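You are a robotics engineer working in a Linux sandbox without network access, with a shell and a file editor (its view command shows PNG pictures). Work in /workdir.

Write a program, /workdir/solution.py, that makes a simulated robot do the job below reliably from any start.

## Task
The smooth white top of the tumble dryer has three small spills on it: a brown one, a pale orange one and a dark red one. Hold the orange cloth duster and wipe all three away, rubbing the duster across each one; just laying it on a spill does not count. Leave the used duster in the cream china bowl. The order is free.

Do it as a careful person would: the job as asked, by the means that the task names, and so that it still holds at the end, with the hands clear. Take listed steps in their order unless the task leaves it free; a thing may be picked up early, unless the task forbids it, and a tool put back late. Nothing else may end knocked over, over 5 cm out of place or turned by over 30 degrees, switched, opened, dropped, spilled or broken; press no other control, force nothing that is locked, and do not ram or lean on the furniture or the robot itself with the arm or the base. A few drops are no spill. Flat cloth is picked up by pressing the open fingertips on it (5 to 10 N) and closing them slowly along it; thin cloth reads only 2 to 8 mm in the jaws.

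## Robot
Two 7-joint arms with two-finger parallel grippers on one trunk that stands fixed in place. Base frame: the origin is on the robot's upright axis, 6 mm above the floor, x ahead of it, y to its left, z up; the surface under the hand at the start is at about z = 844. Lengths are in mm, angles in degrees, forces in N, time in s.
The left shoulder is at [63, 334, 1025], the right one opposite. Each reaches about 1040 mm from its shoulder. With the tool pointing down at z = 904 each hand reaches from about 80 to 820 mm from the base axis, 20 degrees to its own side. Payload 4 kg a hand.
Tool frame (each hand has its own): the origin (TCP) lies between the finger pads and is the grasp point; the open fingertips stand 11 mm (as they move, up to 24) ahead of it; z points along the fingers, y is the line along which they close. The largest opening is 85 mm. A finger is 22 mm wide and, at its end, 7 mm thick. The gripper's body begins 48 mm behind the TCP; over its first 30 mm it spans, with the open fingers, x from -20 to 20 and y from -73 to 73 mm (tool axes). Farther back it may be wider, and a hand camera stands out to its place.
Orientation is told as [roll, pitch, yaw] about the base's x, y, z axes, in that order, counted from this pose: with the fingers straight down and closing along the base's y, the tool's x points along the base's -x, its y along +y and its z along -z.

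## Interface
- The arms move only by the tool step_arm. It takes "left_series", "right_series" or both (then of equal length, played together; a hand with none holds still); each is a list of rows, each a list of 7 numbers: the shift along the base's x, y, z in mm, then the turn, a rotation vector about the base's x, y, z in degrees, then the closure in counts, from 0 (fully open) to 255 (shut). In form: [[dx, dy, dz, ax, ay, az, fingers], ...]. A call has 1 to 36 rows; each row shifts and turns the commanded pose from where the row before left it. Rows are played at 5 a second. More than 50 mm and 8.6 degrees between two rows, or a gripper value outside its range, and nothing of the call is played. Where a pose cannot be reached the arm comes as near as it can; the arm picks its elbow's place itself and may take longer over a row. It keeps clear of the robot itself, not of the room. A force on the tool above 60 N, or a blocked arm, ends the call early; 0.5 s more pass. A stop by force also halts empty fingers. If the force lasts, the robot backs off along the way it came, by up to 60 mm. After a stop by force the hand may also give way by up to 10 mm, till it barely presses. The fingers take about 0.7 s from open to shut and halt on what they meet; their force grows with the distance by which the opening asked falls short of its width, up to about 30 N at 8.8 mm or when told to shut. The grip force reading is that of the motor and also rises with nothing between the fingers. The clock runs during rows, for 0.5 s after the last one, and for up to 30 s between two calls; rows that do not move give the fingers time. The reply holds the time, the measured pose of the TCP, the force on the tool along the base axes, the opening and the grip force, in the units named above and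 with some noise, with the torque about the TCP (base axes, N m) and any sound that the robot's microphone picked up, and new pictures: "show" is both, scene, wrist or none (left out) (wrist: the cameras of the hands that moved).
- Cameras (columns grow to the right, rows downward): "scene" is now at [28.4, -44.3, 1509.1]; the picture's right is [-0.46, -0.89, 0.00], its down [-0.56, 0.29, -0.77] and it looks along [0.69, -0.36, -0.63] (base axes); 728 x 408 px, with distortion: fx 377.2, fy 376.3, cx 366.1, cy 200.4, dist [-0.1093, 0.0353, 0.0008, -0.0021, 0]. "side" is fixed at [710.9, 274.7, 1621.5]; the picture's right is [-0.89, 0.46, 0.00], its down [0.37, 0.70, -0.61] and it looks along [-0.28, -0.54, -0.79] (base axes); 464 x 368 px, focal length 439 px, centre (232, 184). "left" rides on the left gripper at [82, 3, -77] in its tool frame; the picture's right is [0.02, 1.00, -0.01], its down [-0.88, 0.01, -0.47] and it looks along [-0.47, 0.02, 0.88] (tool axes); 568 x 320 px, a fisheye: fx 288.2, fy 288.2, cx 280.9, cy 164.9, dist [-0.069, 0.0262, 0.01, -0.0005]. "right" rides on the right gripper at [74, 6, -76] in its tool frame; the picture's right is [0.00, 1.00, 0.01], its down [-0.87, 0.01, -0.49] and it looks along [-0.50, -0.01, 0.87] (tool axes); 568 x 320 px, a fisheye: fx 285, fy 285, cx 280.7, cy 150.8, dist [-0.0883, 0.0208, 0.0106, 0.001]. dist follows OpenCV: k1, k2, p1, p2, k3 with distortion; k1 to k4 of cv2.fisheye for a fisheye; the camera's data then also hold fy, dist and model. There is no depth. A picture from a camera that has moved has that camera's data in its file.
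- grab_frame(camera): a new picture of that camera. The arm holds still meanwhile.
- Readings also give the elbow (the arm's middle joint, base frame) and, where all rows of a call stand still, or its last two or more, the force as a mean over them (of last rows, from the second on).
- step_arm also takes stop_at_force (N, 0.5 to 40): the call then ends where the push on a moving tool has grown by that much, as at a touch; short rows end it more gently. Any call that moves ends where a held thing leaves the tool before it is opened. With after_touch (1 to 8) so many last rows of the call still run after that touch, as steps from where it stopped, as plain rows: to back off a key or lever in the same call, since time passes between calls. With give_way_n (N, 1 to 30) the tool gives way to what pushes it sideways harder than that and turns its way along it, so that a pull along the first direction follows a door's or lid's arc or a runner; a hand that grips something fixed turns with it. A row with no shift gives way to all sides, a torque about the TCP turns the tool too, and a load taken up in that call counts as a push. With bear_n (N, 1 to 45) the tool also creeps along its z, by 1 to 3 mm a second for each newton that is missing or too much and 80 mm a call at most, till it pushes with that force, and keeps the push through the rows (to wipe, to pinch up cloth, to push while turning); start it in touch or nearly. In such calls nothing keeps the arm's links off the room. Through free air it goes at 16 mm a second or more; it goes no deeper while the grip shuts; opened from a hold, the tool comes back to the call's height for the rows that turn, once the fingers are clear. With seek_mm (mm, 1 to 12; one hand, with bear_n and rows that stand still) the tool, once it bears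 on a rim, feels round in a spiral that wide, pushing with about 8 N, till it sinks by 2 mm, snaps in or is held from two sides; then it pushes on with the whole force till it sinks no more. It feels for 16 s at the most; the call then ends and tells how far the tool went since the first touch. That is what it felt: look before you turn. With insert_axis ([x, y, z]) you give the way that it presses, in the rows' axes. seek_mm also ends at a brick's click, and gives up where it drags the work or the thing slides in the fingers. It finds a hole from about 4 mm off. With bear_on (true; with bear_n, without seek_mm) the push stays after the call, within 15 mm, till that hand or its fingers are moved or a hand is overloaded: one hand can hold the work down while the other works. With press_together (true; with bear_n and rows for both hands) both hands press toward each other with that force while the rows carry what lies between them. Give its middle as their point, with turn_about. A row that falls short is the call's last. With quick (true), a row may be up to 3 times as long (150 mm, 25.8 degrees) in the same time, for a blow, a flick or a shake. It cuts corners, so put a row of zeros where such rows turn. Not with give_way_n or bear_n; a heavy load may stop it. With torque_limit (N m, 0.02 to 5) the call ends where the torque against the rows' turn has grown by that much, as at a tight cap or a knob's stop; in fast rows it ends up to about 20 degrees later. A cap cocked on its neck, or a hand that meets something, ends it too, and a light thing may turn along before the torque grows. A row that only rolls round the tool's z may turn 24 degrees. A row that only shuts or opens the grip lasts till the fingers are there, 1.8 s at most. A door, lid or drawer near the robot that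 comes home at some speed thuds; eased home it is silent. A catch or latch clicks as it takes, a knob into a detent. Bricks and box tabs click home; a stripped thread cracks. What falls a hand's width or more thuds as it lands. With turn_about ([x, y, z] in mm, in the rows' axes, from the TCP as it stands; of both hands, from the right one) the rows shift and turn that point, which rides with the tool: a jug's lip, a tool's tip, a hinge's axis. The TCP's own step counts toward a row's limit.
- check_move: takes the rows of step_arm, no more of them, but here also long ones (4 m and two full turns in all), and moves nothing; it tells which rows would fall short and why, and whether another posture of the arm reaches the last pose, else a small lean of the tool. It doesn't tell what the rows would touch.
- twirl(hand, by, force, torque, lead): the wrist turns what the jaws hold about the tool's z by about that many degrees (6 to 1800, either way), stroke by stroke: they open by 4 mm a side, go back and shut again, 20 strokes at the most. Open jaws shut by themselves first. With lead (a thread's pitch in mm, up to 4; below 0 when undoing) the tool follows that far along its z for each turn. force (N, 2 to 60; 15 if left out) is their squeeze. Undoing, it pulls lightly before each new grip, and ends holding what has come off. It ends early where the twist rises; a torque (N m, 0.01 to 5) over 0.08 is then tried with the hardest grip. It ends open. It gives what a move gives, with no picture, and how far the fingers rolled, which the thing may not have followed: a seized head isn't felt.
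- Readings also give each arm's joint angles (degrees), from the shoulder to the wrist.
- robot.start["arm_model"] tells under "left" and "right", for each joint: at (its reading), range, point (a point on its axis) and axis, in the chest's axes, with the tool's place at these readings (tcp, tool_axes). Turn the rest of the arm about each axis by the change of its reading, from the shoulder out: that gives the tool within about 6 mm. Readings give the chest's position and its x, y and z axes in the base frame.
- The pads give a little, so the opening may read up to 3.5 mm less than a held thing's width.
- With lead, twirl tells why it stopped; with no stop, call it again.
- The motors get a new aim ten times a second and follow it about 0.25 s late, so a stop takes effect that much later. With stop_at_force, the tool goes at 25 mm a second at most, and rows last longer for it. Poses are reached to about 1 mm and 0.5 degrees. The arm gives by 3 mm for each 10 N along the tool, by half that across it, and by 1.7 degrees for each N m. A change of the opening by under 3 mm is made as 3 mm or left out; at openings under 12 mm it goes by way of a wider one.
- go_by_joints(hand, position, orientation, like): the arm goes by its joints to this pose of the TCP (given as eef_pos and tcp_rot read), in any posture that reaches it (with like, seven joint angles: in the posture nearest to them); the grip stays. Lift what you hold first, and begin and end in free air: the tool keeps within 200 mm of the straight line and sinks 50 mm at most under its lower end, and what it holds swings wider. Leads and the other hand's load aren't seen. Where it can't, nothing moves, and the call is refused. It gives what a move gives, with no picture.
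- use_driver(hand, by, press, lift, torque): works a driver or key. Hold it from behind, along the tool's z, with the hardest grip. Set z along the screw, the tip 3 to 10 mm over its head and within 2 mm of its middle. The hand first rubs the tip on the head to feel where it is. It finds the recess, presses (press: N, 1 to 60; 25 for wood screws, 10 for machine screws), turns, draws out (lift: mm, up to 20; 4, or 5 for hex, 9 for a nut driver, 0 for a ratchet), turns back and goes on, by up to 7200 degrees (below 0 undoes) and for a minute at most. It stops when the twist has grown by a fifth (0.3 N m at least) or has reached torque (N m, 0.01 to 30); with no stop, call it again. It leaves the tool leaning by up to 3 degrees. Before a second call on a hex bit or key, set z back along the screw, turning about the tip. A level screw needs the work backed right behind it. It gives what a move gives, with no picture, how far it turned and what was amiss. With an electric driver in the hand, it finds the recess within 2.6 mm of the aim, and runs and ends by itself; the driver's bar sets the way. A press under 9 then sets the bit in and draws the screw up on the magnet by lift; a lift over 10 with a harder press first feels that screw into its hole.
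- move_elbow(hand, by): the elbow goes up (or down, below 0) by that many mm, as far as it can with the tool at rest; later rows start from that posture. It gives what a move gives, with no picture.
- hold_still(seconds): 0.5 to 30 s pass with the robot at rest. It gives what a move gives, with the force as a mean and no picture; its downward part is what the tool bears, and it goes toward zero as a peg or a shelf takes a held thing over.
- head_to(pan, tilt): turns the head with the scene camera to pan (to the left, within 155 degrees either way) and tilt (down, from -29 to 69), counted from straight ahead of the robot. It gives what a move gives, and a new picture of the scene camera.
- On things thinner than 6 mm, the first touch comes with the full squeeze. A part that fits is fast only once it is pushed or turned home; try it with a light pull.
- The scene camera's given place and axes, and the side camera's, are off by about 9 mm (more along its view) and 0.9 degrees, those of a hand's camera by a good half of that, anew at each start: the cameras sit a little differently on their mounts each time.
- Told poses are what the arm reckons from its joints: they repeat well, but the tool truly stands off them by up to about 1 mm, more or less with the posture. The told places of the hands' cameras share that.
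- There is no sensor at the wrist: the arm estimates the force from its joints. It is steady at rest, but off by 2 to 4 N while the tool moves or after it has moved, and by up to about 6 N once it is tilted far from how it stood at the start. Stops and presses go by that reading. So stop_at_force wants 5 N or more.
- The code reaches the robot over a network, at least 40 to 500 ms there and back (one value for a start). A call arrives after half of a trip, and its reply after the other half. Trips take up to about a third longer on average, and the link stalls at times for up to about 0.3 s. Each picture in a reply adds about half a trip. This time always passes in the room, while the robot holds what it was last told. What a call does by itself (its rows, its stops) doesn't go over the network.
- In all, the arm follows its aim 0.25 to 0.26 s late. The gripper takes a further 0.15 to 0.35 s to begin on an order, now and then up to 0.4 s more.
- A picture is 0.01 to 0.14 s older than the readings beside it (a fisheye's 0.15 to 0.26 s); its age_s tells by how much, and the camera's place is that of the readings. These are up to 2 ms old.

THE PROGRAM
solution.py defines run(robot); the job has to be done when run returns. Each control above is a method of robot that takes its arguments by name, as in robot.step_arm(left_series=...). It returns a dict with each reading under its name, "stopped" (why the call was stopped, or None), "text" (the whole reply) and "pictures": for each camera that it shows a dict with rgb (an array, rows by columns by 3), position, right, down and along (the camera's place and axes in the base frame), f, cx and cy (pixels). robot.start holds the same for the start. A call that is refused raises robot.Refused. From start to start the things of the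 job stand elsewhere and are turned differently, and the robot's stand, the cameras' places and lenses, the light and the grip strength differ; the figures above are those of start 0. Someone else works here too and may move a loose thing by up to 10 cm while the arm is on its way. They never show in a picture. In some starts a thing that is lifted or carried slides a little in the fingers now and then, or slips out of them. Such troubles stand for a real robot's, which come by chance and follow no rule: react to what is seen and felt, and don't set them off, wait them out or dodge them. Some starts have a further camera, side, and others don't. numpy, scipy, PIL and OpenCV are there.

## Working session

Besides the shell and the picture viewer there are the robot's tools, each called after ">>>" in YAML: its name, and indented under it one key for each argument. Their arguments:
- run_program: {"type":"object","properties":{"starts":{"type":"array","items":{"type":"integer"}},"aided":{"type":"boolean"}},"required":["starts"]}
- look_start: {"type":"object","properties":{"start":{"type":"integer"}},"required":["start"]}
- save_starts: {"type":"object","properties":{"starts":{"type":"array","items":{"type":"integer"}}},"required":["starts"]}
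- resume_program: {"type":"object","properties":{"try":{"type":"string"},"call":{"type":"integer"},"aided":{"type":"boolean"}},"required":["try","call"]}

Start 0 reads:
time_s: 0.0
left_eef_pos: [459.3, 10.5, 1155.3]
left_tcp_rot: [0.0, 0.0, 0.0]
left_wrist_force: [0.0, 0.0, 0.0]
left_wrist_torque: [0.0, 0.0, 0.0]
left_opening: 85.3
left_grip_force: 0.1
left_joint angles: [36.9, 29.4, -3.5, 47.2, 1.8, 103.4, 140.4]
left_elbow: [228.0, 209.9, 1392.0]
right_eef_pos: [433.0, -538.7, 1052.3]
right_tcp_rot: [0.0, 0.0, 0.0]
right_wrist_force: [0.0, 0.0, 0.0]
right_wrist_torque: [0.0, 0.0, 0.0]
right_opening: 85.3
right_grip_force: 0.0
right_joint angles: [-4.7, 17.9, 34.3, 86.5, -10.2, 78.8, -140.3]
right_elbow: [192.0, -346.9, 1424.1]
chest position: [-0.1, -0.2, 1024.6]
chest axes: [[1.0, -0.0004, 0.0], [0.0004, 1.0, 0.0], [0.0, 0.0, 1.0]]
head pan, tilt: [-27.7, 39.3]
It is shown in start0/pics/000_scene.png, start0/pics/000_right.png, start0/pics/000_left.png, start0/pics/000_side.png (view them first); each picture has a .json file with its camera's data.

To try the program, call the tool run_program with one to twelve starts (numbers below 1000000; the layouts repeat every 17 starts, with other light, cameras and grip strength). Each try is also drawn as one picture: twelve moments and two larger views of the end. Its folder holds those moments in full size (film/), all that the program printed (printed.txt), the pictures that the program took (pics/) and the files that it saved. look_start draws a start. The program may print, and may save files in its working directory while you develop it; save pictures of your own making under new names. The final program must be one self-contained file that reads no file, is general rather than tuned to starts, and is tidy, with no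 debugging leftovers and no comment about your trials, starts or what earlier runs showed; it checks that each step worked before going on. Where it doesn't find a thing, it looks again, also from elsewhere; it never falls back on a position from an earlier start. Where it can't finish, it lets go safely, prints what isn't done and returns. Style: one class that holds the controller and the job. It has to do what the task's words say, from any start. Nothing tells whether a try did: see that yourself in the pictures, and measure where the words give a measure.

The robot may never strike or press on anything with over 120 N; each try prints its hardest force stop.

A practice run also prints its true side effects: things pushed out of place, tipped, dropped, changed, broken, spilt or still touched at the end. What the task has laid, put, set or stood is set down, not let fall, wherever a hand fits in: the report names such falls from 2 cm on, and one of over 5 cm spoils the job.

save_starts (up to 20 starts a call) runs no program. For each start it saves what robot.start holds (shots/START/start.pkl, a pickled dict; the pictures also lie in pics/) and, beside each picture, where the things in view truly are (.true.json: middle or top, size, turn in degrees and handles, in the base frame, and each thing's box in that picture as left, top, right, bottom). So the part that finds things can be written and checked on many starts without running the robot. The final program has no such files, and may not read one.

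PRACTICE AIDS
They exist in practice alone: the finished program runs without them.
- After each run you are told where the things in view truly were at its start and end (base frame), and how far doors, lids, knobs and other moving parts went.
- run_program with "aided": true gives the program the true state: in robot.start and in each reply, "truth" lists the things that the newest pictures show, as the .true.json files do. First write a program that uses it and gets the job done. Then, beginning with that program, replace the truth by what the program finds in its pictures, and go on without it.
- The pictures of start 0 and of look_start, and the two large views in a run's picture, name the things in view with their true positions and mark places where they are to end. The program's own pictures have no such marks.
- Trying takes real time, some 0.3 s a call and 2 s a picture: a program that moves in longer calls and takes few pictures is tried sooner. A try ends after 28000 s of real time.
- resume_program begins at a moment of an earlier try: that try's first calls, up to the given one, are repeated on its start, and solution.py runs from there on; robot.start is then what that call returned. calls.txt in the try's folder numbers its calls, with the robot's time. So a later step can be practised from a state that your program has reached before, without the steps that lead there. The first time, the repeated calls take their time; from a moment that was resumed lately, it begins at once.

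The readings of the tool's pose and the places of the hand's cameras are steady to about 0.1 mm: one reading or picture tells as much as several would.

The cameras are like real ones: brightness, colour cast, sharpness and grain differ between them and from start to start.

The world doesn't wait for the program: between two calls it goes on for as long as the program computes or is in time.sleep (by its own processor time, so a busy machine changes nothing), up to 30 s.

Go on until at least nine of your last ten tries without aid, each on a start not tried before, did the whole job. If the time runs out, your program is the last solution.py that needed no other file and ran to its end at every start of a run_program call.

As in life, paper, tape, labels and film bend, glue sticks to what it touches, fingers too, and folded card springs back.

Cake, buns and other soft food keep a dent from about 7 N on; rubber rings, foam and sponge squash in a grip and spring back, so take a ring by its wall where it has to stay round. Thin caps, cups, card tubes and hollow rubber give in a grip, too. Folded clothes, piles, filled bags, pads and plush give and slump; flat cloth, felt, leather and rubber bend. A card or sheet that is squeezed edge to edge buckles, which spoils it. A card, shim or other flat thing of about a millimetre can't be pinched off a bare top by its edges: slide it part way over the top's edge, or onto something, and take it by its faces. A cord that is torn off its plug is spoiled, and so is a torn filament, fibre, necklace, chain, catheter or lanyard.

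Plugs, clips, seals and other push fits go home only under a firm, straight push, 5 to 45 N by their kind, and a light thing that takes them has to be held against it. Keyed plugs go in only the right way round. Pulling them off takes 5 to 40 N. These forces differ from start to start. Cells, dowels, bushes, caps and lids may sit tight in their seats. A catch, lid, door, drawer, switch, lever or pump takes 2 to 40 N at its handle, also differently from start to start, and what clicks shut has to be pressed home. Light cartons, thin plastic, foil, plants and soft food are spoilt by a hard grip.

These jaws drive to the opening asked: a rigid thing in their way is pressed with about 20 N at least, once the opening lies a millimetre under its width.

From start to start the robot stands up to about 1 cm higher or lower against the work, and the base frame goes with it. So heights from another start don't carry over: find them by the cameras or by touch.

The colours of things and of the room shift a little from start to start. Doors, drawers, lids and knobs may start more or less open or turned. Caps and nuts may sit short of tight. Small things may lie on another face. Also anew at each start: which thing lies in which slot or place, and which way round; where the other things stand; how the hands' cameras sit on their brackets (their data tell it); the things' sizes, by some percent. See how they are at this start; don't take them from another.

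```bash
cd /workdir; ls -laR . | head -60; nproc; free -g; python3 -c "import cv2, numpy, scipy; print(cv2.__version__, numpy.__version__, scipy.__version__)"
```

```text
.:
total 16
drwxr-xr-x  4 agent agent 4096 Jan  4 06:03 .
drwxr-xr-x 22 root  root  4096 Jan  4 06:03 ..
drwxr-xr-x  2 agent agent 4096 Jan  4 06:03 pics
drwxr-xr-x  3 agent agent 4096 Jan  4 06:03 start0

./pics:
total 8
drwxr-xr-x 2 agent agent 4096 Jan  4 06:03 .
drwxr-xr-x 4 agent agent 4096 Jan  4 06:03 ..

./start0:
total 12
drwxr-xr-x 3 agent agent 4096 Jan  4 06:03 .
drwxr-xr-x 4 agent agent 4096 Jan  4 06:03 ..
drwxr-xr-x 2 agent agent 4096 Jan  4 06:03 pics

./start0/pics:
total 1132
drwxr-xr-x 2 agent agent   4096 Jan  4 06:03 .
drwxr-xr-x 3 agent agent   4096 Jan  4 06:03 ..
-rw-r--r-- 1 agent agent    268 Jan  1  1970 000_left.json
-rw-r--r-- 1 agent agent 265021 Jan  1  1970 000_left.png
-rw-r--r-- 1 agent agent    274 Jan  1  1970 000_right.json
-rw-r--r-- 1 agent agent 218504 Jan  1  1970 000_right.png
-rw-r--r-- 1 agent agent    274 Jan  1  1970 000_scene.json
-rw-r--r-- 1 agent agent 378817 Jan  1  1970 000_scene.png
-rw-r--r-- 1 agent agent    195 Jan  1  1970 000_side.json
-rw-r--r-- 1 agent agent 262533 Jan  1  1970 000_side.png
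2
               total        used        free      shared  buff/cache   available
Mem:               3           0           3           0           0           3
Swap:              0           0           0
4.12.0 2.3.5 1.16.1
```

View /workdir/start0/pics/000_scene.png

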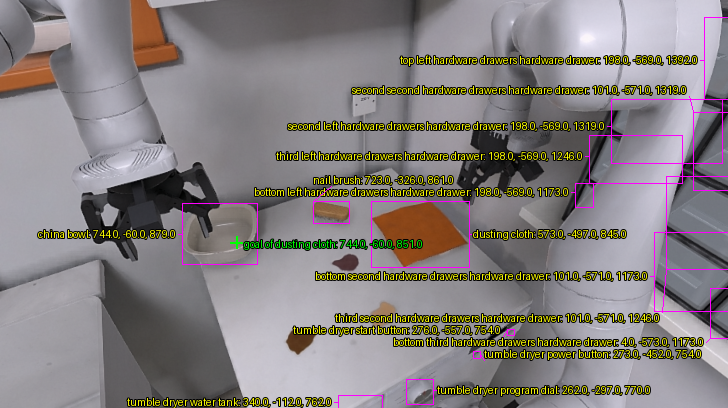

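View /workdir/start0/pics/000_right.png

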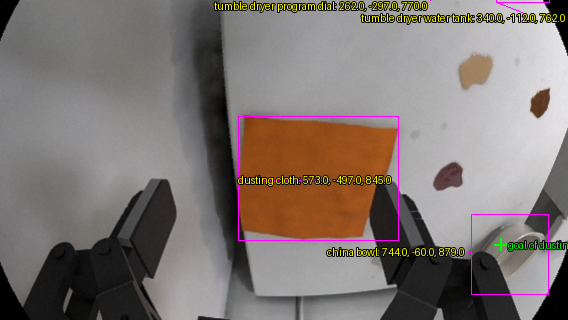

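View /workdir/start0/pics/000_left.png

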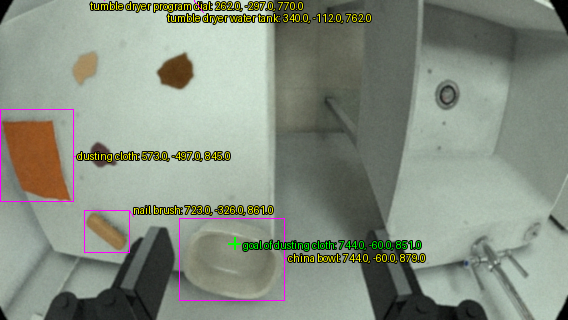

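View /workdir/start0/pics/000_side.png

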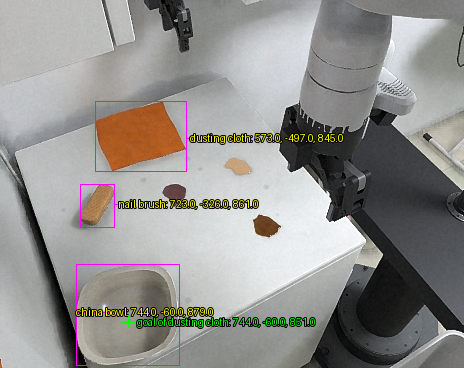

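>>> save_starts:
  starts: [0,1,2,3,4,5,6,7,8,9,10,11,12,13,14,15,16]

```text
shots/0: start.pkl, pics/000_scene.true.json, pics/000_right.true.json, pics/000_left.true.json, pics/000_side.true.json
shots/1: start.pkl, pics/000_scene.true.json, pics/000_right.true.json, pics/000_left.true.json, pics/000_side.true.json
shots/2: start.pkl, pics/000_scene.true.json, pics/000_right.true.json, pics/000_left.true.json, pics/000_side.true.json
shots/3: start.pkl, pics/000_scene.true.json, pics/000_right.true.json, pics/000_left.true.json, pics/000_side.true.json
shots/4: start.pkl, pics/000_scene.true.json, pics/000_right.true.json, pics/000_left.true.json, pics/000_side.true.json
shots/5: start.pkl, pics/000_scene.true.json, pics/000_right.true.json, pics/000_left.true.json, pics/000_side.true.json
shots/6: start.pkl, pics/000_scene.true.json, pics/000_right.true.json, pics/000_left.true.json, pics/000_side.true.json
shots/7: start.pkl, pics/000_scene.true.json, pics/000_right.true.json, pics/000_left.true.json, pics/000_side.true.json
shots/8: start.pkl, pics/000_scene.true.json, pics/000_right.true.json, pics/000_left.true.json, pics/000_side.true.json
shots/9: start.pkl, pics/000_scene.true.json, pics/000_right.true.json, pics/000_left.true.json, pics/000_side.true.json
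shots/10: start.pkl, pics/000_scene.true.json, pics/000_right.true.json, pics/000_left.true.json, pics/000_side.true.json
shots/11: start.pkl, pics/000_scene.true.json, pics/000_right.true.json, pics/000_left.true.json, pics/000_side.true.json
shots/12: start.pkl, pics/000_scene.true.json, pics/000_right.true.json, pics/000_left.true.json, pics/000_side.true.json
shots/13: start.pkl, pics/000_scene.true.json, pics/000_right.true.json, pics/000_left.true.json, pics/000_side.true.json
shots/14: start.pkl, pics/000_scene.true.json, pics/000_right.true.json, pics/000_left.true.json, pics/000_side.true.json
shots/15: start.pkl, pics/000_scene.true.json, pics/000_right.true.json, pics/000_left.true.json, pics/000_side.true.json
shots/16: start.pkl, pics/000_scene.true.json, pics/000_right.true.json, pics/000_left.true.json, pics/000_side.true.json
```

```bash
cd /workdir; cat start0/pics/*.json; ls -R shots | head -40
```

```text
{"position": [376.0, 14.0, 1233.4], "right": [-0.0196, 0.9998, 0.0089], "down": [0.8831, 0.0132, 0.469], "along": [0.4688, 0.0171, -0.8831], "f": 288.2, "cx": 280.9, "cy": 164.9, "fy": 288.2, "dist": [-0.069, 0.0262, 0.01, -0.0005], "model": "fisheye", "age_s": 0.231}{"position": [357.3, -531.6, 1127.2], "right": [-0.0029, 0.9999, -0.0164], "down": [0.8685, 0.0106, 0.4956], "along": [0.4957, -0.0128, -0.8684], "f": 285.0, "cx": 280.7, "cy": 150.8, "fy": 285.0, "dist": [-0.0883, 0.0208, 0.0106, 0.001], "model": "fisheye", "age_s": 0.206}{"position": [28.4, -44.3, 1509.1], "right": [-0.4645, -0.8856, 0.0], "down": [-0.5603, 0.2939, -0.7744], "along": [0.6858, -0.3597, -0.6327], "f": 377.2, "cx": 366.1, "cy": 200.4, "fy": 376.3, "dist": [-0.1093, 0.0353, 0.0008, -0.0021, 0], "model": "radial", "age_s": 0.08}{"position": [710.9, 274.7, 1621.5], "right":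 [-0.8871, 0.4615, 0.0], "down": [0.3661, 0.7036, -0.609], "along": [-0.2811, -0.5403, -0.7932], "f": 438.6, "cx": 232.0, "cy": 184.0, "age_s": 0.074}shots:
0
1
10
11
12
13
14
15
16
2
3
4
5
6
7
8
9

shots/0:
pics
start.pkl

shots/0/pics:
000_left.json
000_left.png
000_left.true.json
000_right.json
000_right.png
000_right.true.json
000_scene.json
000_scene.png
000_scene.true.json
000_side.json
000_side.png
000_side.true.json

shots/1:
pics
start.pkl
```

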